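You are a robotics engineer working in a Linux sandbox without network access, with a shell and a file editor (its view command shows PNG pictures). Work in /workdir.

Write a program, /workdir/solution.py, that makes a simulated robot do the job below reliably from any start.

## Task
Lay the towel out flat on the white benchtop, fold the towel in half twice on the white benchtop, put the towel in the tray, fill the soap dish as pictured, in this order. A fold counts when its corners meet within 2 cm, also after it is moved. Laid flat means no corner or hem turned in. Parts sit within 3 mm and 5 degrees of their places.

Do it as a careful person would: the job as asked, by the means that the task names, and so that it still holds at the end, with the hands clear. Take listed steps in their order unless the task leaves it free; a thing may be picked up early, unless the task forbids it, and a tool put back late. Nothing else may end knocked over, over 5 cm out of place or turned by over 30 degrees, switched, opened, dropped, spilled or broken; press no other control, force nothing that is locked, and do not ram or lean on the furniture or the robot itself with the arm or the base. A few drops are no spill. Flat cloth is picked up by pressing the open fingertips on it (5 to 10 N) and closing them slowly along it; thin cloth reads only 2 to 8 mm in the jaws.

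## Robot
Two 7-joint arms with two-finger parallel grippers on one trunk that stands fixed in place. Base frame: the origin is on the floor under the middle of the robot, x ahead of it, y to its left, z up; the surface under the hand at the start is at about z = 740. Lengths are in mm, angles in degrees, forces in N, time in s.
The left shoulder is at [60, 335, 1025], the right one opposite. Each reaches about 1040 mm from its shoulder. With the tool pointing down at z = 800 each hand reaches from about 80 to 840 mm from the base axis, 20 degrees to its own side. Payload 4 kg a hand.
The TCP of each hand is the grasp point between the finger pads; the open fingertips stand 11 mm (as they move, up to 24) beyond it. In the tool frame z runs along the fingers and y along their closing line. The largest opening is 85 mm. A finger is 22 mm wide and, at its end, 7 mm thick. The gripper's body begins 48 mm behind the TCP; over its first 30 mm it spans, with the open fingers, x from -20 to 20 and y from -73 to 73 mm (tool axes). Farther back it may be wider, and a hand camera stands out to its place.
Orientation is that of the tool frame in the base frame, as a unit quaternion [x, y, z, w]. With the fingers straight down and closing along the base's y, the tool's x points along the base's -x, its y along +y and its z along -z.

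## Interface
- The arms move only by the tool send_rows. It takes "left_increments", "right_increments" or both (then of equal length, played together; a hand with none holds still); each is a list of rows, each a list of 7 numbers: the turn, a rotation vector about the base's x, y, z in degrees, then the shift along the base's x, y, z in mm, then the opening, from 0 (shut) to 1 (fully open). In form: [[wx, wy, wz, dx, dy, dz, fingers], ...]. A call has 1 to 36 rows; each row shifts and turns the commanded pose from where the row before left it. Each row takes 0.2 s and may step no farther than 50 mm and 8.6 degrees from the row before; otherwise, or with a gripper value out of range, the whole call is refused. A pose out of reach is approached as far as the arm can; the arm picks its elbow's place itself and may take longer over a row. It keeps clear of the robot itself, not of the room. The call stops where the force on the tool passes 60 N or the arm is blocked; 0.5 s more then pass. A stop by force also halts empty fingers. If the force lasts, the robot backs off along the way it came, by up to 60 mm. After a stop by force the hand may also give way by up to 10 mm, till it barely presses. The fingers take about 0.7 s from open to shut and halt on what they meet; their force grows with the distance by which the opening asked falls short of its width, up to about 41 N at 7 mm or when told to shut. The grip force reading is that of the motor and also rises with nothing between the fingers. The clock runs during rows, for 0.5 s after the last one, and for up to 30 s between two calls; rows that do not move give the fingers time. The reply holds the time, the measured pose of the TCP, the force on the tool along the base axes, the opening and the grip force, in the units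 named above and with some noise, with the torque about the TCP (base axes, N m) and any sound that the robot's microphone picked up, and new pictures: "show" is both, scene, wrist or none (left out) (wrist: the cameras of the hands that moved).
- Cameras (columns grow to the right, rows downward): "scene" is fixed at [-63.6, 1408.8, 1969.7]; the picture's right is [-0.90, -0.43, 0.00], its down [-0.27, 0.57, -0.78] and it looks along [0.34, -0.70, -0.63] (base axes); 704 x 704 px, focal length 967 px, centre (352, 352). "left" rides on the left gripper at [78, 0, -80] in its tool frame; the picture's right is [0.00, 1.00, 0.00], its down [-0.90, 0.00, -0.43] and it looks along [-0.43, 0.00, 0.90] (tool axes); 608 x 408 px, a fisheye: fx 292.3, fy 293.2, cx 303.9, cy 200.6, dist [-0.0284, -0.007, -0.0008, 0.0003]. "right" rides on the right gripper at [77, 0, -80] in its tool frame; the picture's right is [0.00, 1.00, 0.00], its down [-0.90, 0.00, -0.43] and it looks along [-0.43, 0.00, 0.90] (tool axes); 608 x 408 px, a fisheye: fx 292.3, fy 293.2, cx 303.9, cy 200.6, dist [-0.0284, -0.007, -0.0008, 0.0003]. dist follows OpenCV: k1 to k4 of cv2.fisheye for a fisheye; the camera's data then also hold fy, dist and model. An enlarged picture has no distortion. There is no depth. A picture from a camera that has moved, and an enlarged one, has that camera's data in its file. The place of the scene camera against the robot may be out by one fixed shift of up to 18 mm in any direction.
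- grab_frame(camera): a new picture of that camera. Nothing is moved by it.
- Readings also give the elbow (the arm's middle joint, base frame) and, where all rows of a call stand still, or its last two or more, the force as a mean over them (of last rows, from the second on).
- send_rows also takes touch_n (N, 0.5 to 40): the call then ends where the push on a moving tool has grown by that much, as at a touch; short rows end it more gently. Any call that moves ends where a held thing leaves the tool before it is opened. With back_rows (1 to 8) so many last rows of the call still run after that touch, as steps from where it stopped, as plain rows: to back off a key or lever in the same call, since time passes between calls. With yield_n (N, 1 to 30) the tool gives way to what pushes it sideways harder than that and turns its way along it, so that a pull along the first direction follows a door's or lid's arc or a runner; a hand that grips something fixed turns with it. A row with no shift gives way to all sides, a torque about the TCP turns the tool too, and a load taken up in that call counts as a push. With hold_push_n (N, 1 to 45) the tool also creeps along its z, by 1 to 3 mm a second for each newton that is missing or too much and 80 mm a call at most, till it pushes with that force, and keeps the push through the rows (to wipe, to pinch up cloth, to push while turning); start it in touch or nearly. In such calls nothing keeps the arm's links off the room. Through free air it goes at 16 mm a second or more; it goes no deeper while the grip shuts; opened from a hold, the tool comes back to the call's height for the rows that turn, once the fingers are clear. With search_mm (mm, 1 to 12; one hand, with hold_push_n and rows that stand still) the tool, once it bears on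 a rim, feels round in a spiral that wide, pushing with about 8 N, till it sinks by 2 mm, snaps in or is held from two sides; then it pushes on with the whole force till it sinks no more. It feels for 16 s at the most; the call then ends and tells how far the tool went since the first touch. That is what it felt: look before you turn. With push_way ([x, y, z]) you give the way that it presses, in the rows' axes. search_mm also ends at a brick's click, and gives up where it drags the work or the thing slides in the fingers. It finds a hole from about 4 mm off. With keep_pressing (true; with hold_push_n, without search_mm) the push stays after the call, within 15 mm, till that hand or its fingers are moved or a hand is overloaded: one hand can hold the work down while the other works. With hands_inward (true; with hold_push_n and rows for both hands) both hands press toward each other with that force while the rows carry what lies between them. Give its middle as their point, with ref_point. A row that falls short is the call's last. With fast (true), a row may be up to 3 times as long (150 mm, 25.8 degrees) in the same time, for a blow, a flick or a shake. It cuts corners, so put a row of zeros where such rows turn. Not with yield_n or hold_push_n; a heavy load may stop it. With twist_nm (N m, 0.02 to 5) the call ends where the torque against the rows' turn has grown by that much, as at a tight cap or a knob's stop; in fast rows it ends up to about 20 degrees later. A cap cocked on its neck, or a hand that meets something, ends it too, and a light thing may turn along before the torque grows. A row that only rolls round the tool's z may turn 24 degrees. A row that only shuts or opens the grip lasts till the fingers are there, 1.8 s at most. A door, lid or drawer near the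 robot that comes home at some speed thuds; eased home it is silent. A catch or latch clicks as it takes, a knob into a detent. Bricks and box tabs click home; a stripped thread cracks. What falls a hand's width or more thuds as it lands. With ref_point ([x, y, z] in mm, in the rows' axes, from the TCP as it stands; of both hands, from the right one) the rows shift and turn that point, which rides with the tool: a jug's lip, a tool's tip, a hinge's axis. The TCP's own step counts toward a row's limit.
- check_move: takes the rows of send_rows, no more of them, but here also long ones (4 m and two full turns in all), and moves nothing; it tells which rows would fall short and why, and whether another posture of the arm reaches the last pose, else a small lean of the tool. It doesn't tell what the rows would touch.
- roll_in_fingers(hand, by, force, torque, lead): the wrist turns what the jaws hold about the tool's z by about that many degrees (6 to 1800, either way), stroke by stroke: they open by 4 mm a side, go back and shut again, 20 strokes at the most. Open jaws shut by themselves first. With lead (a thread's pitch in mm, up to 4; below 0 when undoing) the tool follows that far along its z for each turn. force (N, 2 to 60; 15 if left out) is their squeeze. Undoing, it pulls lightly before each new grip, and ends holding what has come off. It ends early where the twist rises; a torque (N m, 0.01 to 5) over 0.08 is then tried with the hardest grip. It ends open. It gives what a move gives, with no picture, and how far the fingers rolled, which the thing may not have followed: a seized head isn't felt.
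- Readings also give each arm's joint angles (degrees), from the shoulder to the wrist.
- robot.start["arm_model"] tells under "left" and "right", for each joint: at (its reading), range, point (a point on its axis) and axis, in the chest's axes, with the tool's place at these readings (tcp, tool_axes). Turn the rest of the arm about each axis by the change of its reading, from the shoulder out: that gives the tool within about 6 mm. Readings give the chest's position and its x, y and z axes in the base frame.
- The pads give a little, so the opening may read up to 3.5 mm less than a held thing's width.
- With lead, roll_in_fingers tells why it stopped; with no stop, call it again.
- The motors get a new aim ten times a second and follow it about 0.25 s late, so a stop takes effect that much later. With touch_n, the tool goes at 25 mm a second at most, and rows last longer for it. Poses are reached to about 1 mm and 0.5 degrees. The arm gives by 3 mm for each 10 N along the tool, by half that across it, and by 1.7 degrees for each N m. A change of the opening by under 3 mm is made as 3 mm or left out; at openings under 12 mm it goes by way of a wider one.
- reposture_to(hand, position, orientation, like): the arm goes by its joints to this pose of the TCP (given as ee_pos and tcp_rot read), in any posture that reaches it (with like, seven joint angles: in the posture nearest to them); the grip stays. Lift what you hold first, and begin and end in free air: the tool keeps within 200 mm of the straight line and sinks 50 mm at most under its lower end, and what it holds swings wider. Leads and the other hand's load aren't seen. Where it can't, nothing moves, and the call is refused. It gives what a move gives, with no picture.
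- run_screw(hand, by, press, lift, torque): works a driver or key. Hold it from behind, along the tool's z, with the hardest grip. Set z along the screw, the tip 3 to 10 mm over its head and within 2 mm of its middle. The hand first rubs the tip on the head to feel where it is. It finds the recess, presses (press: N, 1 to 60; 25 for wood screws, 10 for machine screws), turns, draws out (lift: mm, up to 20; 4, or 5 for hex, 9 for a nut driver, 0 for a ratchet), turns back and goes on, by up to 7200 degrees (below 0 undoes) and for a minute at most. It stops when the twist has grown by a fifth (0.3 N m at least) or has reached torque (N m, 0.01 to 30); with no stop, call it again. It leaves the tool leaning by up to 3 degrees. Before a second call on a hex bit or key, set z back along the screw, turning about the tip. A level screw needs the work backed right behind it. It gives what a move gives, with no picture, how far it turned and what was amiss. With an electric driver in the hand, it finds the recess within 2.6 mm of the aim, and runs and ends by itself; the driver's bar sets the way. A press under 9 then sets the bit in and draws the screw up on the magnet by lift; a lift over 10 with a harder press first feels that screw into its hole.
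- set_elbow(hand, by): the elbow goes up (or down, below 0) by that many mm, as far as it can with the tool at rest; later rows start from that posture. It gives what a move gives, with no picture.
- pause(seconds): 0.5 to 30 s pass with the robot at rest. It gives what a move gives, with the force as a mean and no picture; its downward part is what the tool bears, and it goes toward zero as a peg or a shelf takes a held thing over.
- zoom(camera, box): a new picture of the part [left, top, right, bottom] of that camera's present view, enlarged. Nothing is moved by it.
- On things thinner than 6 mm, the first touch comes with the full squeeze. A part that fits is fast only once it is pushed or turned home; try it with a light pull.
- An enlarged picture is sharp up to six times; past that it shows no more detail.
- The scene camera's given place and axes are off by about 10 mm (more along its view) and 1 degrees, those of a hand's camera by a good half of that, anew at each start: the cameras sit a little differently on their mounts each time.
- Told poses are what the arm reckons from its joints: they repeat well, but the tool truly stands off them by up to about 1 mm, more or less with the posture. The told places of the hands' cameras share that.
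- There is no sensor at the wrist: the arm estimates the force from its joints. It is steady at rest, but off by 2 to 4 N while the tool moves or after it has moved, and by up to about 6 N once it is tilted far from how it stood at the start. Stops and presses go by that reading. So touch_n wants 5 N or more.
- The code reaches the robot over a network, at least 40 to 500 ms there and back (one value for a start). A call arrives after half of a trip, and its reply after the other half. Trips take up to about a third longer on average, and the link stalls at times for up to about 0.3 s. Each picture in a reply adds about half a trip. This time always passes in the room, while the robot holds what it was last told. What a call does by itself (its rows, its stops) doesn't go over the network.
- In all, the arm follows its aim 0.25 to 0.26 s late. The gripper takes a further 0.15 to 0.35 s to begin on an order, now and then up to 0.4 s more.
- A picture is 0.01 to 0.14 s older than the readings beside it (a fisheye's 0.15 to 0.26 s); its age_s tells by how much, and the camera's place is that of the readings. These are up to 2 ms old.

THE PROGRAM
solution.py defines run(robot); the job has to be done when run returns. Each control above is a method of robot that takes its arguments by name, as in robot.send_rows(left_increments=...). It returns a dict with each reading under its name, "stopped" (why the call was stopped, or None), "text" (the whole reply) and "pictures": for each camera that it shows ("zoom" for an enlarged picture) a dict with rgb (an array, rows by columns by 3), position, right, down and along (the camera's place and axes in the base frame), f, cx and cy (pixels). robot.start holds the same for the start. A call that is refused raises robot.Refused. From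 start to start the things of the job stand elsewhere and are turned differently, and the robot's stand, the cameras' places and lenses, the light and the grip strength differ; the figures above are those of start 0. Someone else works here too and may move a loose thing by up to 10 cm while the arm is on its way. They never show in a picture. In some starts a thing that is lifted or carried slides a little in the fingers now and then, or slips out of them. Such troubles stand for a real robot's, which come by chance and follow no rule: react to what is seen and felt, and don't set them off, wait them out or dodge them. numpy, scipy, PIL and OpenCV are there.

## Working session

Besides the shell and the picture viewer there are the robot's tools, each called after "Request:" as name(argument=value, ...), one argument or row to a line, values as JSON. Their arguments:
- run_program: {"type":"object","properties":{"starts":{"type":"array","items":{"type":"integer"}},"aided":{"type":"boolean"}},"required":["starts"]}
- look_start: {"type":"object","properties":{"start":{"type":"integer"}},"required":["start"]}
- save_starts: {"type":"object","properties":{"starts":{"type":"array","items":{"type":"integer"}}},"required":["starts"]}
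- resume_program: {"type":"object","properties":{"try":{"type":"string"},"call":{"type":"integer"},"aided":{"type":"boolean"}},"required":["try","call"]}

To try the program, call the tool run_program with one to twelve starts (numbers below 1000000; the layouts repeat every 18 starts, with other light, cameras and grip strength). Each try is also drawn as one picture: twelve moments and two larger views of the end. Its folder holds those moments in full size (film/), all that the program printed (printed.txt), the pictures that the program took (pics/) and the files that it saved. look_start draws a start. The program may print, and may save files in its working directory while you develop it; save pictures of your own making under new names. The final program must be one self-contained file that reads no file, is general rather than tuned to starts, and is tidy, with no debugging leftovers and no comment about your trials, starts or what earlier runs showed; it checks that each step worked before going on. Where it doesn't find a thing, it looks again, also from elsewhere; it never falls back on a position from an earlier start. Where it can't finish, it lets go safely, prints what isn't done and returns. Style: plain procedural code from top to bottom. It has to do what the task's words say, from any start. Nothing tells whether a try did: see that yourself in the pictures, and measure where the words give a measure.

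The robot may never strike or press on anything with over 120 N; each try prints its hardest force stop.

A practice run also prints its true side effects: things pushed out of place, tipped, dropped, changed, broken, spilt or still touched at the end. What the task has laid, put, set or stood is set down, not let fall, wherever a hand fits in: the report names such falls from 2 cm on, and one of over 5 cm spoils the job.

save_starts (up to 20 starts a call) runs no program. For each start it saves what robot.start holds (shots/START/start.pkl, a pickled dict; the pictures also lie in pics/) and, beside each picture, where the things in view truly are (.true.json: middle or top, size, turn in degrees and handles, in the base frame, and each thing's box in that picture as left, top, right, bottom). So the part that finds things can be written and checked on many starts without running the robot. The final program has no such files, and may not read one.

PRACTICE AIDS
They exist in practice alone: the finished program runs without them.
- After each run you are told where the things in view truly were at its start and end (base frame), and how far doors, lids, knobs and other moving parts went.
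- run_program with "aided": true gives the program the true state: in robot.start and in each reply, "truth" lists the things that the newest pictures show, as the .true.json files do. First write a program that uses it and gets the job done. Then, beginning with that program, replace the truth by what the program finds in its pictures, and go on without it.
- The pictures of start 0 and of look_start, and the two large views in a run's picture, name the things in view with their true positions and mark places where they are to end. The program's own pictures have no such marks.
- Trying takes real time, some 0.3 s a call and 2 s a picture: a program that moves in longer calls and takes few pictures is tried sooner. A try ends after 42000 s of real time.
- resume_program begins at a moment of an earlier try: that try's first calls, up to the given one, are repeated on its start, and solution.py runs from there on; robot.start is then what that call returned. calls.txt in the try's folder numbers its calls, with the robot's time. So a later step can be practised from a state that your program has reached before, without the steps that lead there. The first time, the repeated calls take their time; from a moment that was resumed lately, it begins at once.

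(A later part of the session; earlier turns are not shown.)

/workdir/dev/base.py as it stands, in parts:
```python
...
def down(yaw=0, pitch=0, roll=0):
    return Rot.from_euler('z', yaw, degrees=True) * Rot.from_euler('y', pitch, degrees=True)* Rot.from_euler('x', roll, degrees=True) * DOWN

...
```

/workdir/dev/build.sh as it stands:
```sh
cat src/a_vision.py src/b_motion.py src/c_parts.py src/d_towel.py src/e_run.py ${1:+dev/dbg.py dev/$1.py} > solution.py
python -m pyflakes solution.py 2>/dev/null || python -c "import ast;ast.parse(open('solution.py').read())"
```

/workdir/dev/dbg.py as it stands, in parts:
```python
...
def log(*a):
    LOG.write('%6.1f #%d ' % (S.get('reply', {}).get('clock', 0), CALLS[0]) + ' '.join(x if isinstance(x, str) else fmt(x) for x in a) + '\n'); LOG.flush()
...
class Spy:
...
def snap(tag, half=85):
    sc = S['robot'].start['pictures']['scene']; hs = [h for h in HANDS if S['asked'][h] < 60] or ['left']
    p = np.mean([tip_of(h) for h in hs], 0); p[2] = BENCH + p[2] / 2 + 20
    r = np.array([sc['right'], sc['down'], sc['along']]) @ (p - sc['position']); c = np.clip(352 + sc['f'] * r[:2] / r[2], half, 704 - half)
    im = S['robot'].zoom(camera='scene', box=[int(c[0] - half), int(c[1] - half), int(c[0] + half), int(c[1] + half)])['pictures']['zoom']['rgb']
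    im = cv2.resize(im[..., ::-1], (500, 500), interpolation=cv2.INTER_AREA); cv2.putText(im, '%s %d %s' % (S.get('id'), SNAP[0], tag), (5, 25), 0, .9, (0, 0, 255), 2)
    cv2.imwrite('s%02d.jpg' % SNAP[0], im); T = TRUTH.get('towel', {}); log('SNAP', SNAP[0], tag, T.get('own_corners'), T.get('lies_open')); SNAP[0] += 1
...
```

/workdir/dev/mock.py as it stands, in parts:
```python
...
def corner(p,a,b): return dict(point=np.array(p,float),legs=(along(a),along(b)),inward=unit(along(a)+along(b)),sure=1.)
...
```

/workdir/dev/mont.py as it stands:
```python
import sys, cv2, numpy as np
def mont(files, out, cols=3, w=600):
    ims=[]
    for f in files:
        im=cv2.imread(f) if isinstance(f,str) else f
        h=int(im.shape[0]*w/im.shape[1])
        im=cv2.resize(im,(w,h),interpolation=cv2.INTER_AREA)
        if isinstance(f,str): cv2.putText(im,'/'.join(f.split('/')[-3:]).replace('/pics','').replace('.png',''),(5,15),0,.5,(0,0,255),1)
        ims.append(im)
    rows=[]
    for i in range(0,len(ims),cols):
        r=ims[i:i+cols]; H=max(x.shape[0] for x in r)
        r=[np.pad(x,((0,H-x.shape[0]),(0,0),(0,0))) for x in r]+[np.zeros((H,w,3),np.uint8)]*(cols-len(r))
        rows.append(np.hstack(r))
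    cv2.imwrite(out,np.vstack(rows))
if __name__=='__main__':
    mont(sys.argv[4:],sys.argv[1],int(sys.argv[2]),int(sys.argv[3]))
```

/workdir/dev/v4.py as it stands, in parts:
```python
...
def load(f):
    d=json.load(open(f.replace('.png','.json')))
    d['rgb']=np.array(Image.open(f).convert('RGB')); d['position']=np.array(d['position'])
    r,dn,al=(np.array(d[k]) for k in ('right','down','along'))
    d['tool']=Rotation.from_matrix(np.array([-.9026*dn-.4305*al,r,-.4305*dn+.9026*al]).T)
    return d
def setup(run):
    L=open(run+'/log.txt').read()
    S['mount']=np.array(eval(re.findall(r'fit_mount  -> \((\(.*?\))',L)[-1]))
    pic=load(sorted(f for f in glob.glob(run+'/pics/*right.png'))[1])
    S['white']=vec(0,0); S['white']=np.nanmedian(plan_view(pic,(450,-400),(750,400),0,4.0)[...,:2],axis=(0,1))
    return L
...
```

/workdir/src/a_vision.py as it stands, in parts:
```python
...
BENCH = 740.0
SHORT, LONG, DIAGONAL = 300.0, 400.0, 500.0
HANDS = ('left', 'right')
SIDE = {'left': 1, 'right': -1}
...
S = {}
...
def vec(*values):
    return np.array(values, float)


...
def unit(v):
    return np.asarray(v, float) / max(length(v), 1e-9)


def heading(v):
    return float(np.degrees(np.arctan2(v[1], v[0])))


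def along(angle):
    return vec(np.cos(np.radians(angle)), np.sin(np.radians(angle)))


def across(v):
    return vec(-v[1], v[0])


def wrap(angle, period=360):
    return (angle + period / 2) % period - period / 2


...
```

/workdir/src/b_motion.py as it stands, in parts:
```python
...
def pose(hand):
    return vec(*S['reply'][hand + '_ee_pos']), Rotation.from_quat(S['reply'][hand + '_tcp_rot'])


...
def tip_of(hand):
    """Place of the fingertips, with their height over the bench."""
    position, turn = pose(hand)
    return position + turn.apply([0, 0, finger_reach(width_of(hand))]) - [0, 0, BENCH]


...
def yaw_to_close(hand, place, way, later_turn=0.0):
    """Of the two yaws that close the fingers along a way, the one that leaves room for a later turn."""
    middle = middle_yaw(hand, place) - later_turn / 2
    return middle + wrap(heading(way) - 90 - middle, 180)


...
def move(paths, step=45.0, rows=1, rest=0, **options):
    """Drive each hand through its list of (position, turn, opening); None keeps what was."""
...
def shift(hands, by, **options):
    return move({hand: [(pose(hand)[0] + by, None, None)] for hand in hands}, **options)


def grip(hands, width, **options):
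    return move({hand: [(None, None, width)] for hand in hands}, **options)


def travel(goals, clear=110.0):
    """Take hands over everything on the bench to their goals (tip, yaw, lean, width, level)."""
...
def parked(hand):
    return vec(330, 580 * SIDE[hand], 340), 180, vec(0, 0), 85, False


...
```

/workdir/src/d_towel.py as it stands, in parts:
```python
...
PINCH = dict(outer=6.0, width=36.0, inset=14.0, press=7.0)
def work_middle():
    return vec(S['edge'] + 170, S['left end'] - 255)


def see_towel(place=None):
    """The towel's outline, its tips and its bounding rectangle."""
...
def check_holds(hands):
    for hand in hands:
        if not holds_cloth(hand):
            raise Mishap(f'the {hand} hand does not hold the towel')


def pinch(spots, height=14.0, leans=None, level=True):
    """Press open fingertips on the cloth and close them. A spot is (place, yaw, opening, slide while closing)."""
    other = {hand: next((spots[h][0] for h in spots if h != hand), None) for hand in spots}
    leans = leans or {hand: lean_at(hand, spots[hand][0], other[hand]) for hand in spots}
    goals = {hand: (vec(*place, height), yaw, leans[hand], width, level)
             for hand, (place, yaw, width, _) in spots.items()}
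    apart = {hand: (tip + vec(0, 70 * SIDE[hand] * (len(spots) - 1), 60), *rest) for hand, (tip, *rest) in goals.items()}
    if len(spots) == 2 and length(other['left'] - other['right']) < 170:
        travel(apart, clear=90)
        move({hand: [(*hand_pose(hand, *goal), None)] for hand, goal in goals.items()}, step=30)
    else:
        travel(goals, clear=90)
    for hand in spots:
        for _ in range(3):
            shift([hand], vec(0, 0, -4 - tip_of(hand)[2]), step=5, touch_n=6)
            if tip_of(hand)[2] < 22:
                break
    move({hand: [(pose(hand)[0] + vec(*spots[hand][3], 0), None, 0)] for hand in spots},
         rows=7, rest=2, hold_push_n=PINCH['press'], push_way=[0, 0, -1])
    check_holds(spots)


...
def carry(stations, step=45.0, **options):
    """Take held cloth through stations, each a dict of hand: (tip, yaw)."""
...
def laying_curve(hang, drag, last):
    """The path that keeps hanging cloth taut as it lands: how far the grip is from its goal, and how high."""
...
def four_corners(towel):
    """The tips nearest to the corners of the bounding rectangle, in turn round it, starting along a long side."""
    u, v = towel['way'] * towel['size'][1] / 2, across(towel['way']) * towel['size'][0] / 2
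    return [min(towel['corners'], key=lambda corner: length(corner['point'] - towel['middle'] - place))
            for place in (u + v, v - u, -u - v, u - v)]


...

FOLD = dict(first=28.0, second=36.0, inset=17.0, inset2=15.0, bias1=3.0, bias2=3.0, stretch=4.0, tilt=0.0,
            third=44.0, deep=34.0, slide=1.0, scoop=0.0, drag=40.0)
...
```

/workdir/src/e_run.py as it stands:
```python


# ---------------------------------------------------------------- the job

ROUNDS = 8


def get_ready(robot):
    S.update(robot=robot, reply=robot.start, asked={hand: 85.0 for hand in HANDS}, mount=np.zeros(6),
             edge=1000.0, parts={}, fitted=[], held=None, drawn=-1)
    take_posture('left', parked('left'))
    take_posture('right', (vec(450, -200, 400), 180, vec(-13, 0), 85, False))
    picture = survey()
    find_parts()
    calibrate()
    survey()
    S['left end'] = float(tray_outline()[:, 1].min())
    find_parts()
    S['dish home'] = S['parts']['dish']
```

```bash
cd /workdir && cat dev/corn.py dev/sheet.py dev/mock.py dev/v4.py dev/flat.sh; ls runs; ls runs/013_start11 | head -80
```

```text
import sys,re,glob,numpy as np
# per stage: pinch widths, and corners relative to their mean in the frame (along draw, across), top layer first
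for f in sorted(glob.glob(f'runs/{sys.argv[1]}_start*/log.txt'),key=lambda f:int(re.findall(r'start(\d+)',f)[0])):
    L=open(f).read().split('\n'); out=[]; stage=None
    for l in L:
        m=re.search(r'> (fold_lengthwise|fold_across|put_in_tray)',l)
        if m: stage=m.group(1); out.append('\n   '+stage[-6:])
        if re.search(r'#\d+ VAR',l): out.append(l[l.index('VAR'):])
        if stage and re.search(r'#\d+ pinch ',l): out.append('w'+'/'.join(w for w in re.findall(r' w([\d.]+) ',l) if float(w)<60))
        if stage and '!!' in l: out.append(l[l.index('!!'):][:70]); stage=None
        m=re.search(r'(SNAP \d+ pinch|VIEW \d+ size (\S+) gap (\S+) true) (\(\(.*?\)\)) ([\d.]+)',l)
        if m and stage and m.group(2):
            C=np.array(eval(m.group(4))); D=np.linalg.norm(C[:,None,:2]-C[None,:,:2],axis=2)
            if stage=='fold_lengthwise':
                P=[sorted(C[s*(C[:,1]-C[:,1].mean())>0].tolist(),key=lambda c:-c[2]) for s in (1,-1)]
                out.append('%s %s'%([(np.array(p[0])-p[1])[:2].astype(int).tolist() for p in P if len(p)==2],m.group(2)))
            else:
                C=C[np.argsort(-C[:,2])]; out.append('max%d %s gap%s %s'%(D.max(),m.group(2),m.group(3),' '.join('%d,%d,z%d'%(*(c[:2]-C[:,:2].mean(0)),c[2]-740) for c in C)))
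            stage=None
    if out: print('s'+re.findall(r'start(\d+)',f)[0],' '.join(out))
import sys, glob, cv2, numpy as np
run=sys.argv[1]; ks=sys.argv[2].split(','); w=int(sys.argv[3]) if len(sys.argv)>3 else 250; n=int(sys.argv[4]) if len(sys.argv)>4 else 8
rows=[]
for k in ks:
    ims=[cv2.imread(f) for f in sorted(glob.glob(f'runs/{run}_start{k}/v*.jpg'))]
    out=[]
    for i,im in enumerate(ims):
        im=im[90:,50:-20].copy(); im=cv2.resize(im,(w,int(im.shape[0]*w/im.shape[1])),interpolation=cv2.INTER_AREA); cv2.putText(im,f's{k} v{i}',(3,14),0,.5,(0,0,255),2); out.append(im)
    if not out: continue
    while len(out)%n: out.append(np.zeros_like(out[0]))
    for i in range(0,len(out),n): rows.append(np.hstack([cv2.resize(o,out[0].shape[1::-1]) for o in out[i:i+n]]))
cv2.imwrite('view/m.png',np.vstack(rows))
import pickle, json, sys, glob
src=''.join(open(f).read() for f in sorted(glob.glob('src/*.py')))
exec(src)
class Mock:
    class Refused(Exception): pass
    def __init__(s,k):
        s.start=pickle.load(open(f'shots/{k}/start.pkl','rb')); s.t=0; s.worst=0; s.near=999; s.lean=0; s.minx=999
        s.P={h:hand_pose(h,(400,300*SIDE[h],300),180) for h in HANDS}; s.w={h:85. for h in HANDS}
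    def reply(s,stopped=None):
        r=dict(stopped=stopped,clock=s.t)
        for h in HANDS: r[h+'_ee_pos']=list(s.P[h][0]); r[h+'_tcp_rot']=list(s.P[h][1].as_quat()); r[h+'_width']=max(s.w[h],4)
        return r
    def send_rows(s,**k):
        n=len(k.get('left_increments') or k.get('right_increments')); assert 1<=n<=36
        for i in range(n):
            s.t+=.2
            for h in HANDS:
                if h+'_increments' not in k: continue
                r=np.array(k[h+'_increments'][i]); assert length(r[:3])<=8.6 and length(r[3:6])<=50 and 0<=r[6]<=1,r
                p,R=s.P[h]; p=p+r[3:6]; R=Rotation.from_rotvec(r[:3],degrees=True)*R; s.P[h]=(p,R); s.w[h]=85*r[6]
                wr=p-R.apply([0,0,310]); s.worst=max(s.worst,length(wr-SHOULDER[h])); s.lean=max(s.lean,np.degrees(np.arccos(-R.as_matrix()[2,2].clip(-1,1)))); s.minx=min(s.minx,wr[0])
                if 'touch_n' in k and r[5]<0 and (p+R.apply([0,0,finger_reach(s.w[h])]))[2]<BENCH+4: return s.reply('touch')
            seg=[[s.P[h][0]-s.P[h][1].apply([0,0,d]) for d in (0,100,200,310)] for h in HANDS]
            s.near=min(s.near,min(length(a-b) for a in seg[0] for b in seg[1]))
        s.t+=.5
        return s.reply()
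def corner(p,a,b): return dict(point=np.array(p,float),legs=(along(a),along(b)),inward=unit(along(a)+along(b)),sure=1.)
def setup(k):
    T={t['name']:t for t in json.load(open(f'shots/{k}/pics/000_scene.true.json'))['things']}
    for f in ('left','right'): T.update({t['name']:t for t in json.load(open(f'shots/{k}/pics/000_{f}.true.json'))['things']})
    S.clear(); S['edge']=T['white benchtop']['top'][0]-375; m=Mock(k)
    S.update(robot=m,reply=m.reply(),asked={h:85. for h in HANDS},parts={},fitted=[],held=None,drawn=-1); S['dish home']=vec(*T['soap dish']['centre'][:2])
    S['tray']=(vec(*T['wash tray']['top'][:2]),wrap(T['wash tray']['yaw']+90,180)); S['left end']=float(tray_outline()[:,1].min()); S['right end']=T['white benchtop']['top'][1]-525
    return m,T
def rep(m,tag):
    o='%s r%.0f n%.0f l%.0f x%.0f'%(tag,m.worst,m.near,m.lean,m.minx); m.worst=0; m.near=999; m.lean=0; m.minx=999; return o
if __name__=='__main__':
  for k in range(18):
    m,T=setup(k); M=work_middle(); o=[]
    travel({h:parked(h) for h in HANDS})
    look=lambda: (grip(HANDS,40),clear_view(),travel({'right':(vec(M[0]-50,M[1],320),180,vec(-13,0),85,False)}))
    def rect(c,a,b,w):
        u=along(w); P=[c+u*i*b/2+across(u)*j*a/2 for i,j in ((1,1),(1,-1),(-1,-1),(-1,1))]
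        return dict(middle=c,way=u,size=vec(a,b),corners=[corner(p,0,90) for p in P],outline=np.float32(P))
    look(); rep(m,''); fold_lengthwise(rect(M+(5,-8),300,400,93)); o.append(rep(m,'f1')); x=tip_of('right')[0]+10+75
    look(); fold_across(rect(vec(x,M[1]),155,400,91)); o.append(rep(m,'f2')); c=tip_of('right')[:2]+(110,62)
    look(); put_in_tray(rect(c,155,205,2)); o.append(rep(m,'tray'))
    print(k,' | '.join(o),int(m.t))
import pickle, sys, json, glob, re
exec(open('src/a_vision.py').read())
from PIL import Image
np.set_printoptions(precision=1,suppress=True,linewidth=200)
def load(f):
    d=json.load(open(f.replace('.png','.json')))
    d['rgb']=np.array(Image.open(f).convert('RGB')); d['position']=np.array(d['position'])
    r,dn,al=(np.array(d[k]) for k in ('right','down','along'))
    d['tool']=Rotation.from_matrix(np.array([-.9026*dn-.4305*al,r,-.4305*dn+.9026*al]).T)
    return d
def setup(run):
    L=open(run+'/log.txt').read()
    S['mount']=np.array(eval(re.findall(r'fit_mount  -> \((\(.*?\))',L)[-1]))
    pic=load(sorted(f for f in glob.glob(run+'/pics/*right.png'))[1])
    S['white']=vec(0,0); S['white']=np.nanmedian(plan_view(pic,(450,-400),(750,400),0,4.0)[...,:2],axis=(0,1))
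    return L
if __name__=='__main__':
  for k in range(12):
    run=f'runs/009_start{k}'; L=setup(run)
    Z=[load(f) for f in sorted(glob.glob(run+'/pics/*zoom.png'))]
    for m in re.finditer(r'measure \(pic,loofah,(\(.*?\)),([\d.]+),12\) -> (\S+)',L):
        g=vec(*eval(m.group(1))); lift=float(m.group(2))
        for z in Z:
            t=z['position']-z['tool'].apply([77,0,-80])
            if length(t[:2]-g)<6 and abs(t[2]-740-lift-24)<6:
                p,f=spot_part(z,'loofah',g-12,g+12,.7,lift); q,s=fit_rim(z,'loofah',p,lift); print(k,m.group(3),round(f,2),p-t[:2],q-t[:2],round(s,2))
    # towel corners
    z=Z[-1]; w=load(sorted(glob.glob(run+'/pics/*right.png'))[-1]); c=z['position'][:2]; low=c-(300,450); high=c+(300,450)
    a,b=plan_view(w,low,high,4,1.),plan_view(z,low,high,4,1.); view=np.where(np.isnan(b),a,b)
    o=biggest_outline(cloth_mask(cv2.GaussianBlur(view,(0,0),1.)),low,1.)
    if o is not None:
        cr=np.hypot(*(s[...,2] for s in slopes(view,1.2))); print('   ',k,[(c['point'].round(),round(c['sure'],2)) for c in find_corners(o,cr,low) if c['sure']>.01],fit_rectangle(o)['size'])
for k in $2; do echo -n "s$k "; sed '/fold_lengthwise/,$d' runs/$1_start$k/log.txt | grep -E "VIEW|> (spread|untangle|draw_out|put_towel)|!!|is_flat|lay_by_two" | sed -E 's/^ *([0-9.]+) #[0-9]+ //; s/VIEW /v/; s/size.*gap ([0-9.]+) true.*\)\) ([01]\.[0-9]+) .*/\2/; s/> (spread|untangle|draw_out|put_towel_down).*/\1/; s/is_flat.*-> (\w+).*/\1/; s/lay_by_two.*-> ([0-9]+) .* (w[0-9.]+) .* (w[0-9.]+) .*/[\1 \2 \3]/; s/\) L\(.*//; s/Mishap\(.the //' | grep -v -E "False|lay_flat|untangle" | cut -c1-70 | tr '\n' ';'; echo; done
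002_start0
003_start0
004_start0
005_start16
005_start4
005_start5
006_start12
006_start13
006_start16
006_start17
006_start4
006_start5
007_start0
007_start1
007_start12
007_start15
007_start16
007_start4
007_start5
007_start7
007_start8
008_start0
008_start1
008_start10
008_start11
008_start2
008_start3
008_start4
008_start5
008_start6
008_start7
008_start8
008_start9
009_start0
009_start1
009_start10
009_start11
009_start2
009_start3
009_start4
009_start5
009_start6
009_start7
009_start8
009_start9
010_start0
010_start1
010_start10
010_start11
010_start2
010_start3
010_start4
010_start5
010_start6
010_start7
010_start8
010_start9
011_start11
011_start12
011_start13
011_start14
011_start15
011_start16
011_start17
011_start4
011_start5
011_start6
011_start7
011_start9
012_start7
013_start0
013_start1
013_start10
013_start11
013_start15
013_start2
013_start3
013_start4
013_start5
013_start7
013_start8
013_start9
calls.txt
film
film.png
log.txt
pics
printed.txt
s00.jpg
s01.jpg
s02.jpg
s03.jpg
s04.jpg
s05.jpg
s06.jpg
s07.jpg
s08.jpg
s09.jpg
s10.jpg
s11.jpg
s12.jpg
s13.jpg
s14.jpg
s15.jpg
s16.jpg
s17.jpg
s18.jpg
s19.jpg
s20.jpg
s21.jpg
s22.jpg
solution.py
v00.jpg
v00.pkl
v01.jpg
v01.pkl
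v02.jpg
v02.pkl
v03.jpg
v03.pkl
v04.jpg
v04.pkl
v05.jpg
v05.pkl
v06.jpg
v06.pkl
v07.jpg
v07.pkl
v08.jpg
v08.pkl
```

```bash
cd /workdir && python - <<'E'
import pickle
for k in (4,5,6,7,8):
    d=pickle.load(open(f'runs/013_start11/v{k:02d}.pkl','rb')); print(k,d['truth'],d['tray'],d['edge'])
E
python dev/corn.py 013; cat runs/013_start11/printed.txt | head -30; sed -n 115,150p runs/013_start11/calls.txt | cut -c1-200
```

```text
4 {'name': 'towel', 'centre': [501.0, -34.0, 743.0], 'corners': [[651.0, -231.0, 743.0], [647.0, 161.0, 743.0], [358.0, 164.0, 744.0], [360.0, -233.0, 743.0]], 'top_z': 750.0, 'own_corners': [[360.0, -233.0, 743.0], [358.0, 164.0, 744.0], [647.0, 161.0, 743.0], [651.0, -231.0, 743.0]], 'lies_open': 1.0} (array([586.64147949, 359.41027832]), 15.94539737701416) 326.0
5 {'name': 'towel', 'centre': [494.0, -43.0, 746.0], 'corners': [[560.0, -241.0, 749.0], [560.0, 152.0, 746.0], [415.0, 149.0, 750.0], [416.0, -234.0, 751.0]], 'top_z': 755.0, 'own_corners': [[557.0, -240.0, 743.0], [553.0, 154.0, 743.0], [560.0, 152.0, 746.0], [560.0, -241.0, 749.0]], 'lies_open': 0.5} (array([586.64147949, 359.41027832]), 15.94539737701416) 326.0
6 {'name': 'towel', 'centre': [478.0, 18.0, 752.0], 'corners': [[577.0, -54.0, 751.0], [580.0, 94.0, 758.0], [386.0, 90.0, 751.0], [382.0, -57.0, 766.0]], 'top_z': 767.0, 'own_corners': [[573.0, -45.0, 743.0], [578.0, -49.0, 747.0], [577.0, -54.0, 751.0], [553.0, -52.0, 743.0]], 'lies_open': 0.26} (array([486.        ,  27.84655762]), 0.0) 326.0
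7 {'name': 'towel', 'centre': [468.0, 19.0, 752.0], 'corners': [[577.0, -38.0, 748.0], [562.0, 94.0, 755.0], [379.0, 89.0, 762.0], [369.0, -59.0, 763.0]], 'top_z': 774.0, 'own_corners': [[574.0, -37.0, 743.0], [577.0, -38.0, 748.0], [562.0, -54.0, 750.0], [548.0, -40.0, 743.0]], 'lies_open': 0.27} (array([586.64147949, 359.41027832]), 15.94539737701416) 326.0
8 {'name': 'towel', 'centre': [579.0, 345.0, 758.0], 'corners': [[694.0, 311.0, 752.0], [640.0, 447.0, 749.0], [467.0, 383.0, 761.0], [499.0, 245.0, 757.0]], 'top_z': 780.0, 'own_corners': [[694.0, 311.0, 752.0], [694.0, 318.0, 758.0], [680.0, 294.0, 756.0], [682.0, 307.0, 749.0]], 'lies_open': 0.28} (array([586.64147949, 359.41027832]), 15.94539737701416) 326.0
s1 
   thwise w3.2/7.2 !! carry_crease Mishap('the left hand did not get there: out of reach'
s2 
   thwise w8.8/8.0 [[23, 15], [27, 9]] (153,418) 
   across w4.8/4.4 !! carry_crease Mishap('the left hand did not get there: stopped in ro
s5 
   thwise w3.5/4.3 !! carry_crease Mishap('the left hand did not get there: out of reach'
s7 
   thwise w4.1/4.3 [[7, -2], [2, 1]] (161,401) 
   across w8.1/8.1 VAR 0 max31 (160,212) gap9.7 8,-2,z12 9,5,z5 -19,-5,z3 2,2,z3 
   n_tray w6.8/5.9 VAR 1 max43 (173,213) gap18.6 6,4,z15 11,11,z8 -24,-12,z3 7,-2,z3 
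   n_tray w7.6/8.9 max36 (185,228) gap31.3 -3,1,z22 9,16,z12 -13,-13,z10 7,-4,z10
s8 
   thwise w3.6/4.0 !! carry_crease Mishap('the left hand did not get there: out of reach'
s9 
   thwise w14.5/11.2 [[-1, 6], [4, 4]] (159,401) 
   across w4.1/7.1 VAR 1 max117 (192,249) gap46.2 -17,54,z8 27,-52,z8 -26,51,z3 15,-52,z3 
   n_tray w8.3/7.7 VAR 2 max123 (201,230) gap48.5 24,-59,z9 -36,47,z3 -6,60,z3 19,-49,z3 
   n_tray w6.5/8.8 max137 (193,257) gap47.6 2,-65,z19 -5,-57,z11 19,70,z9 -16,53,z9
s10 
   thwise w4.2/4.2 !! carry_crease Mishap('the left hand did not get there: out of reach'
s11 
   thwise w3.6/4.0 [[7, -2], [3, -1]] (160,400) 
   across w7.6/8.4 VAR 2 max25 (157,212) gap8.8 6,-4,z11 7,1,z7 2,5,z3 -17,-2,z3 
   n_tray w9.2/10.8 VAR 0 max29 (162,217) gap15.4 -3,-11,z10 11,4,z8 8,5,z3 -17,2,z3 
   n_tray w8.0/10.0 max27 (178,221) gap19.9 6,10,z18 -7,-13,z16 6,3,z12 -5,0,z9
s15 
   thwise w4.0/4.4 !! carry_crease Mishap('the left hand did not get there: out of reach'
FLAT 5
FILLED
115 273.7 s send_rows
116 276.5 s send_rows
117 281.5 s send_rows
118 283.6 s send_rows
119 285.2 s send_rows
120 289.5 s send_rows
121 292.6 s send_rows
122 292.9 s grab_frame
123 293.5 s zoom
124 298.4 s send_rows
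125 300.2 s send_rows
126 302.1 s send_rows
127 305.7 s send_rows
128 306.2 s zoom
129 309.8 s send_rows
130 310.2 s zoom
131 311.9 s send_rows
132 312.4 s zoom
133 316.3 s send_rows
134 316.8 s zoom
135 319.0 s send_rows
136 320.7 s send_rows
137 322.2 s send_rows
138 322.7 s zoom
139 326.6 s send_rows
140 330.3 s send_rows
141 330.8 s grab_frame
142 331.4 s zoom
143 337.0 s send_rows
144 338.7 s send_rows
145 340.7 s send_rows
146 342.8 s send_rows
147 352.5 s send_rows
148 352.8 s zoom
149 356.3 s send_rows
150 356.7 s zoom
```

```bash
cd /workdir && cd runs/013_start11 && python ../../dev/mont.py ../../view/m.png 5 380 s0[0-9].jpg s1[0-4].jpg; grep -n "" log.txt | sed -n '/fold_lengthwise/,/put_in_tray/p' | cut -c1-330
```

```text
50: 292.6 #104 > fold_lengthwise ({middle:(501,-33.7) way:(0.01,-1.00) size:(302,397) gap:11.9})
51: 305.7 #108 pinch ({left:((507,141),90.2,28.0,(0.00,0.00)) right:((508,-209),270,28.0,(0.00,0.00))}) -> None L(510,139,4.0) w3.6 F(0,0,7) R(509,-210,4.0) w4.0 F(-2,0,6)
52: 305.7 #109 SNAP 0 pinch ((375,-234,743),(377,162,744),(642,164,743),(643,-233,743)) 0.94
53: 309.8 #111 SNAP 1 carry_crease ((510,-233,780),(506,160,784),(514,163,784),(515,-232,782)) 0.12
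54: 309.8 #111 carry_crease  -> None L(509,140,177) w3.6 F(0,1,0) R(508,-211,176) w4.0 F(-2,1,0)
55: 311.9 #113 SNAP 2 carry_crease ((608,-240,797),(602,153,799),(612,155,800),(614,-240,800)) 0.12
56: 311.9 #113 carry_crease  -> None L(603,132,192) w3.6 F(0,-1,0) R(603,-216,193) w4.0 F(-2,0,0)
57: 316.3 #115 SNAP 3 carry_crease ((556,-241,743),(551,155,743),(558,153,746),(558,-242,749)) 0.49
58: 316.3 #115 carry_crease  -> None L(425,132,8.1) w3.6 F(1,1,2) R(425,-216,8.2) w4.0 F(0,1,2)
59: 322.2 #119 SNAP 4 lay_crease ((557,-240,743),(553,154,743),(560,152,746),(560,-241,749)) 0.50
60: 330.3 #122 VIEW 5 size (160,400) gap 13.9 true ((557,-240,743),(553,154,743),(560,152,746),(560,-241,749)) 0.50 (((413,-239),0.75),((560,-244),0.90),((562,156),0.74),((414,151),0.84))
61: 330.3 #122 > fold_across ({middle:(494,-44.2) way:(0.00,1.00) size:(160,400) gap:13.9})
62: 352.5 #127 pinch ({left:((439,-41.2),180,36.0,(0.00,0.00)) right:((558,-41.2),180,36.0,(0.00,0.00))},20,{left:(-28.0,0.00) right:(9.0,-0.00)}) -> None L(441,-41.1,9.2) w7.6 F(1,1,7) R(558,-40.5,7.0) w8.4 F(-2,0,7)
63: 352.5 #128 SNAP 5 pinch ((566,-225,743),(560,143,743),(567,141,746),(569,-226,749)) 0.47
64: 356.3 #130 SNAP 6 carry_crease ((562,-51.0,779),(561,-28.0,780),(568,-23.0,787),(569,-56.0,787)) 0.07
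65: 356.3 #130 carry_crease  -> None L(439,-41.0,229) w7.6 F(3,0,0) R(559,-39.7,227) w8.4 F(-4,1,-1)
66: 360.6 #132 SNAP 7 carry_crease ((488,-106,779),(499,-103,779),(512,-112,788),(485,-114,789)) 0.08
67: 360.6 #132 carry_crease  -> None L(499,19.0,230) w6.8 F(0,-1,0) R(500,-102,229) w7.6 F(-1,3,0)
68: 362.9 #134 SNAP 8 carry_crease ((589,-42.0,789),(610,-42.0,789),(623,-50.0,797),(586,-51.0,799)) 0.08
69: 362.9 #134 carry_crease  -> None L(615,78.6,241) w6.8 F(1,-1,0) R(616,-42.5,238) w7.6 F(-1,3,0)
70: 367.9 #136 SNAP 9 carry_crease ((573,-45.0,743),(578,-48.0,747),(577,-54.0,751),(553,-52.0,743)) 0.25
71: 367.9 #136 carry_crease  -> None L(395,78.2,18.9) w7.2 F(1,-2,7) R(394,-42.2,16.5) w7.6 F(0,2,6)
72: 374.0 #140 SNAP 10 lay_crease ((573,-45.0,743),(578,-49.0,747),(577,-54.0,751),(553,-52.0,743)) 0.26
73: 374.0 #140 VAR 2
74: 382.4 #143 VIEW 6 size (157,212) gap 8.8 true ((573,-45.0,743),(578,-49.0,747),(577,-54.0,751),(553,-52.0,743)) 0.26 (((373,-58.4),0.75),((582,-56.1),0.78),((583,99.1),0.91),((375,92.8),0.73))
75: 382.4 #143 > put_in_tray ({middle:(479,20.8) way:(1.00,0.02) size:(157,212) gap:8.8})
```

View /workdir/view/m.png

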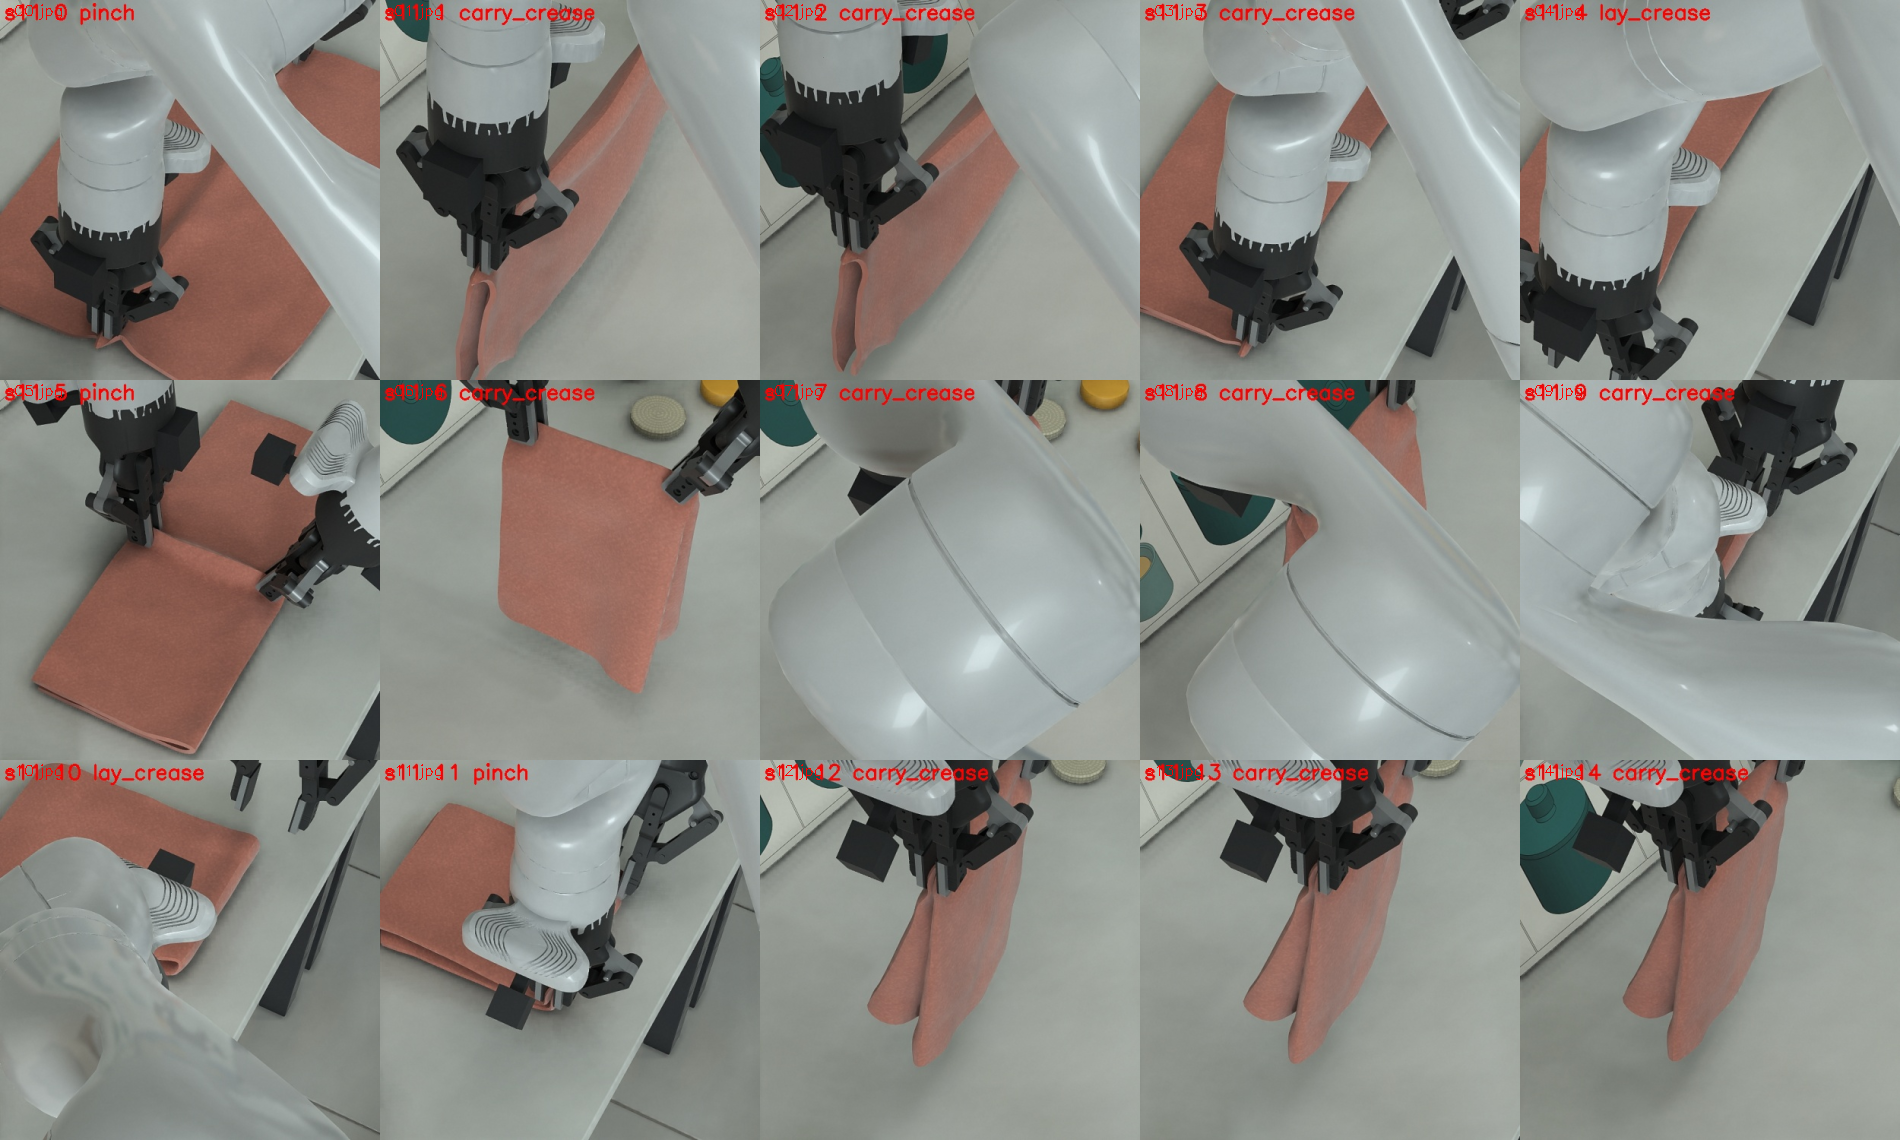

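```bash
cd /workdir && cp src/d_towel.py dev/d_towel_013.py && python - <<'E'
s=open('src/d_towel.py').read()
i=s.index("FOLD = dict(")
s=s[:i]+'''FOLD = dict(first=28.0, second=36.0, inset=17.0, inset2=22.0, bias1=3.0, bias2=5.0, stretch=4.0, tilt=0.0,
            third=62.0, deep=30.0, drag=25.0, slide=40.0, last=22.0, press=8.0)


def take_crease(stretch):
    """Note how the hands hold a crease, a little further apart than now. Gives its middle and heading."""
    left, right = tip_of('left'), tip_of('right')
    middle, way = (left + right) / 2, unit((left - right)[:2])
    S['crease'] = {hand: (pose(hand)[0] + vec(*way, 0) * SIDE[hand] * stretch / 2 - middle, pose(hand)[1])
                   for hand in HANDS}
    return middle[:2], heading(way)


def carry_crease(stations, step=30.0):
    """Move both hands as one with the crease they hold. A station is its middle and its turn since it was taken."""
    move({hand: [(place + turn.apply(offset - [0, 0, BENCH]) + [0, 0, BENCH], turn * rotation, None)
                 for place, turn in stations] for hand, (offset, rotation) in S['crease'].items()}, step)
    check_holds(HANDS)


def lay_crease(start, spin, end, way, hang, last, slide=0.0, tilt=0.0):
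    """Lift the crease, turn it by spin, and lay down what hangs from it, drawing along way till it lies at end."""
    def station(back, height):
        lean = Rotation.from_rotvec(vec(*across(way), 0) * tilt * max(0, 1 - height / hang), degrees=True)
        return vec(*(end - way * back), height), lean * Rotation.from_euler('z', spin, degrees=True)

    carry_crease([(vec(*start, hang + 45), Rotation.identity())], 20)
    carry_crease([station(hang + FOLD['drag'] + slide, hang + 50)], 25)
    carry_crease([station(back + slide, height) for back, height in laying_curve(hang, FOLD['drag'], last)]
                 + [station(0, last - 3)] * (slide > 0), 25)
    move({hand: [(pose(hand)[0] + vec(*(way * 12), 20 * np.sin(np.radians(tilt))), None, 40)] for hand in HANDS},
         rows=5, rest=1)
    shift(HANDS, vec(*(way * 8), 70), step=20)


def line_ends(towel, through, way, insets):
    """Where a line through the towel comes near its outline, by hand; way points to the left hand."""
    steps = np.arange(0, 260.0)
    return {hand: through + SIDE[hand] * way * (max(s for s in steps if cv2.pointPolygonTest(
        towel['outline'], tuple(map(float, through + SIDE[hand] * way * s)), False) > 0 or s == 0) - insets[hand])
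            for hand in HANDS}


def fold_lengthwise(towel):
    """Pinch both ends of the long middle line, so that the halves hang together, and lay them down."""
    a, b, c, d = (corner['point'] for corner in four_corners(towel))
    way = unit(a + d - b - c) * np.sign((a + d - b - c)[1])
    places = line_ends(towel, (a + b + c + d) / 4 - across(way) * FOLD['bias1'], way, dict.fromkeys(HANDS, FOLD['inset']))
    pinch({hand: (places[hand], yaw_to_close(hand, places[hand], across(way), 90 - heading(way)), FOLD['first'], vec(0, 0))
           for hand in HANDS})
    middle, bearing = take_crease(0)
    end = vec(max(S['edge'] + 35, min(S['edge'] + 130, 425)), work_middle()[1])
    lay_crease(middle, wrap(90 - bearing), end, vec(-1, 0), SHORT / 2 - 12, 7)


def fold_across(towel):
    """Pinch both sides of the strip's middle, so that its halves hang together, and lay them down."""
    far, near = HANDS if towel['middle'][1] > FOLD.get('split', 0) else HANDS[::-1]
    outward = across(towel['way']) * np.sign(across(towel['way'])[0])
    draw = across(outward)
    places = line_ends(towel, towel['middle'] - draw * FOLD['bias2'], outward * SIDE[far], {far: FOLD['inset2'], near: 15})
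    pinch({hand: (places[hand], 180 + heading(outward), FOLD['second'], vec(0, 0)) for hand in HANDS}, 20,
          {far: outward * 9, near: outward * -28})
    middle = take_crease(FOLD['stretch'])[0]
    lay_crease(middle, 0, middle + draw * 70, draw, LONG / 2 - 15, FOLD['last'], FOLD['slide'], FOLD['tilt'])
    move({hand: [(pose(hand)[0] + (vec(-60, 0, 40) if hand == near else vec(0, 0, 60)), None, None)] for hand in HANDS})
    return draw


def put_in_tray(towel, closed):
    """Pinch all layers at the open end of the folded towel and lay it along the tray. closed points to its crease."""
    inward = towel['way'] * np.sign(towel['way'] @ closed)
    place = towel['middle'] - inward * (towel['size'][1] / 2 - FOLD['deep'])
    middle, bearing = S['tray']
    spin = wrap(bearing - heading(inward))
    yaw = yaw_to_close('left', place, across(inward), spin)
    travel({'right': parked('right')})
    pinch({'left': (place, yaw, FOLD['third'], vec(0, 0))}, 35, press=FOLD['press'])
    hang = towel['size'][1] - FOLD['deep']
    carry([{'left': (vec(*(place + inward * 30), 80), yaw)}, {'left': (vec(*(place + inward * 110), hang + 70), yaw)}], 20)
    if S.get('snap'): snap('hang')
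    end = middle - along(bearing) * (towel['size'][1] / 2 - FOLD['deep'])
    carry([{'left': (vec(*(end + along(bearing) * hang), hang + 70), yaw + spin)}], 25)
    if S.get('snap'): snap('over')
    carry([{'left': (vec(*(end + along(bearing) * back), height + 6), yaw + spin)}
           for back, height in laying_curve(hang - 10, 0, 16)], 20)
    if S.get('snap'): snap('down')
    grip(['left'], FOLD['third'] + 10, rows=6, rest=1)
    shift(['left'], vec(0, 0, 70), step=20)
    if S.get('snap'): snap('free')
    return along(bearing)
'''
s=s.replace("def pinch(spots, height=14.0, leans=None, level=True):","def pinch(spots, height=14.0, leans=None, level=True, press=7.0):").replace("hold_push_n=PINCH['press']","hold_push_n=press")
open('src/d_towel.py','w').write(s)
d=open('dev/dbg.py').read()
d=d.replace("sc = S['robot'].start['pictures']['scene'];","sc = S.get('scene') or S.setdefault('scene', S['robot'].grab_frame(camera='scene')['pictures']['scene']);")
open('dev/dbg.py','w').write(d)
E
cat > dev/state.py <<'E'
# prints code that restores the program's state from a run
import sys,re,pickle,glob
sys.argv=[sys.argv[0]]+sys.argv[1:]; run='runs/'+sys.argv[1]
src=open('dev/v4.py').read().split("if __name__")[0]; exec(src)
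L=setup(run); m=re.search(r'ready (\S+) (\S+) (\S+)',L); d=pickle.load(open(run+'/v00.pkl','rb'))
parts=dict((n,eval(p)) for n,p in re.findall(r'(\w+):(\(.*?\))',re.search(r'room (\{.*\})',L).group(1)))
home=eval(re.search(r'ready .*dish:(\(.*?\))',L).group(1))
print('def restore(robot):')
print("    S.update(robot=Spy(robot), reply=robot.start, asked={h: float(robot.start[h + '_width']) for h in HANDS}, fitted=[], held=None, drawn=-1, id=%r)"%sys.argv[1][4:].replace('tart',''))
print("    S.update({'edge': %s, 'right end': %s, 'left end': %s, 'mount': vec(*%s), 'white': vec(*%s), 'tray': (vec(*%s), %s), 'dish home': vec(*%s)})"%(*m.groups(),S['mount'].tolist(),S['white'].tolist(),d['tray'][0].tolist(),d['tray'][1],home))
print("    S['parts'] = {n: vec(*p) for n, p in %r.items()}"%parts)
E
python dev/state.py 013_start11 > dev/st11.py; cat dev/st11.py
cat > dev/x3b.py <<'E'
def run(robot):
    restore(robot); S['snap'] = 1
    try:
        closed = fold_across(see_towel())
        tray = S['tray']; S['tray'] = (vec(S['edge'] + 160, work_middle()[1] + 70), 0.)
        try: closed = put_in_tray(see_towel(), closed)
        finally: S['tray'] = tray
        see_towel()
    except Exception as e:
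        log(traceback.format_exc()); print(repr(e))
E
cat dev/st11.py dev/x3b.py > dev/x3.py; sh dev/build.sh x3
```

```text
def restore(robot):
    S.update(robot=Spy(robot), reply=robot.start, asked={h: float(robot.start[h + '_width']) for h in HANDS}, fitted=[], held=None, drawn=-1, id='s11')
    S.update({'edge': 326, 'right end': -464, 'left end': 213, 'mount': vec(*[-2.45, 2.44, 4.9, 0.19, 0.06, 0.45]), 'white': vec(*[-0.04839515686035156, 0.050271034240722656]), 'tray': (vec(*[586.6414794921875, 359.4102783203125]), 15.94539737701416), 'dish home': vec(*(646, -150))})
    S['parts'] = {n: vec(*p) for n, p in {'soap': (531, -420), 'grid': (447, -378), 'loofah': (570, -351), 'dish': (633, -422), 'lid': (371, -421)}.items()}
```

Request:
resume_program(
  try="013_start11",
  call=121,
  aided=true,
)

```text
start 11: the program ran to its end; ended at 293 s after 1 calls; force stops 0; side effects: none; picture: runs/014_start11/film.png
truly, at the start (base frame, mm): towel middle [555.0, 72.0, 761.0], its own corners [[643.0, 117.0, 743.0], [581.0, -25.0, 743.0], [592.0, -16.0, 764.0], [519.0, 190.0, 743.0]], 28% lying open; white benchtop top [700.0, 60.0, 740.0], turned -90.0 degrees; wash tray top [580.0, 362.0, 746.0], turned -74.0 degrees; soap dish middle [647.0, -149.0, 765.0], turned -49.0 degrees; drain grid middle [446.0, -382.0, 746.0], turned 83.0 degrees; loofah pad middle [646.0, -265.0, 745.0], turned -111.0 degrees; round soap middle [506.0, -307.0, 748.0], turned 96.0 degrees; dish lid middle [531.0, -204.0, 754.0], turned -37.0 degrees; tray middle [580.0, 362.0, 754.0], turned -74.0 degrees
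truly, at the end (base frame, mm): towel middle [501.0, -34.0, 743.0], its own corners [[360.0, -233.0, 743.0], [358.0, 164.0, 744.0], [647.0, 161.0, 743.0], [651.0, -231.0, 743.0]], 100% lying open; white benchtop top [700.0, 60.0, 740.0], turned -90.0 degrees; wash tray top [580.0, 362.0, 746.0], turned -74.0 degrees; soap dish middle [635.0, -422.0, 765.0], turned -50.0 degrees; drain grid middle [446.0, -382.0, 746.0], turned 83.0 degrees; loofah pad middle [571.0, -350.0, 745.0], turned -110.0 degrees; round soap middle [532.0, -422.0, 748.0], turned 96.0 degrees; dish lid middle [372.0, -422.0, 754.0], turned -37.0 degrees
truly, parts that move: gift box left front ear turns from 90 (shut) to 0 (open) degrees: -0 at the start, -0 to -0 on the way, -0 at the end; gift box left side turns from 90 (shut) to 0 (open) degrees: -0 at the start, -0 to -0 on the way, -0 at the end; gift box left back ear turns from 90 (shut) to 0 (open) degrees: 0 at the start, 0 to 0 on the way, 0 at the end; gift box left lid wing turns from 90 (shut) to 0 (open) degrees: 0 at the start, 0 to 0 on the way, 0 at the end; gift box inner wall turns from 90 (shut) to 0 (open) degrees: 0 at the start, 0 to 0 on the way, 0 at the end; gift box wall top turns from 90 (shut) to 0 (open) degrees: -0 at the start, -0 to -0 on the way, -0 at the end
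Refused('1.0023529411764707 is not a number from 0 to 1')
```

```bash
cd /workdir; sed -i "s/float(robot.start\[h + '_width'\])/min(85., float(robot.start[h + '_width']))/" dev/state.py; python dev/state.py 013_start11 > dev/st11.py; cat dev/st11.py dev/x3b.py > dev/x3.py; sh dev/build.sh x3
```

```text
(no output)
```

Request:
resume_program(
  try="013_start11",
  call=140,
  aided=true,
)

```text
start 11: the program ran to its end; ended at 432 s after 42 calls; force stops 0; side effects: none; picture: runs/015_start11/film.png
truly, at the start (base frame, mm): towel middle [555.0, 72.0, 761.0], its own corners [[643.0, 117.0, 743.0], [581.0, -25.0, 743.0], [592.0, -16.0, 764.0], [519.0, 190.0, 743.0]], 28% lying open; white benchtop top [700.0, 60.0, 740.0], turned -90.0 degrees; wash tray top [580.0, 362.0, 746.0], turned -74.0 degrees; soap dish middle [647.0, -149.0, 765.0], turned -49.0 degrees; drain grid middle [446.0, -382.0, 746.0], turned 83.0 degrees; loofah pad middle [646.0, -265.0, 745.0], turned -111.0 degrees; round soap middle [506.0, -307.0, 748.0], turned 96.0 degrees; dish lid middle [531.0, -204.0, 754.0], turned -37.0 degrees; tray middle [580.0, 362.0, 754.0], turned -74.0 degrees
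truly, at the end (base frame, mm): towel middle [487.0, 31.0, 759.0], its own corners [[413.0, 26.0, 742.0], [409.0, 43.0, 750.0], [439.0, 37.0, 747.0], [387.0, -36.0, 743.0]], 25% lying open; white benchtop top [700.0, 60.0, 740.0], turned -90.0 degrees; wash tray top [580.0, 362.0, 746.0], turned -74.0 degrees; soap dish middle [635.0, -422.0, 765.0], turned -50.0 degrees; drain grid middle [446.0, -382.0, 746.0], turned 83.0 degrees; loofah pad middle [571.0, -350.0, 745.0], turned -110.0 degrees; round soap middle [532.0, -422.0, 748.0], turned 96.0 degrees; dish lid middle [372.0, -422.0, 754.0], turned -37.0 degrees
truly, parts that move: gift box left front ear turns from 90 (shut) to 0 (open) degrees: -0 at the start, -0 to -0 on the way, -0 at the end; gift box left side turns from 90 (shut) to 0 (open) degrees: -0 at the start, -0 to -0 on the way, -0 at the end; gift box inner wall turns from 90 (shut) to 0 (open) degrees: 0 at the start, 0 to 0 on the way, 0 at the end
```

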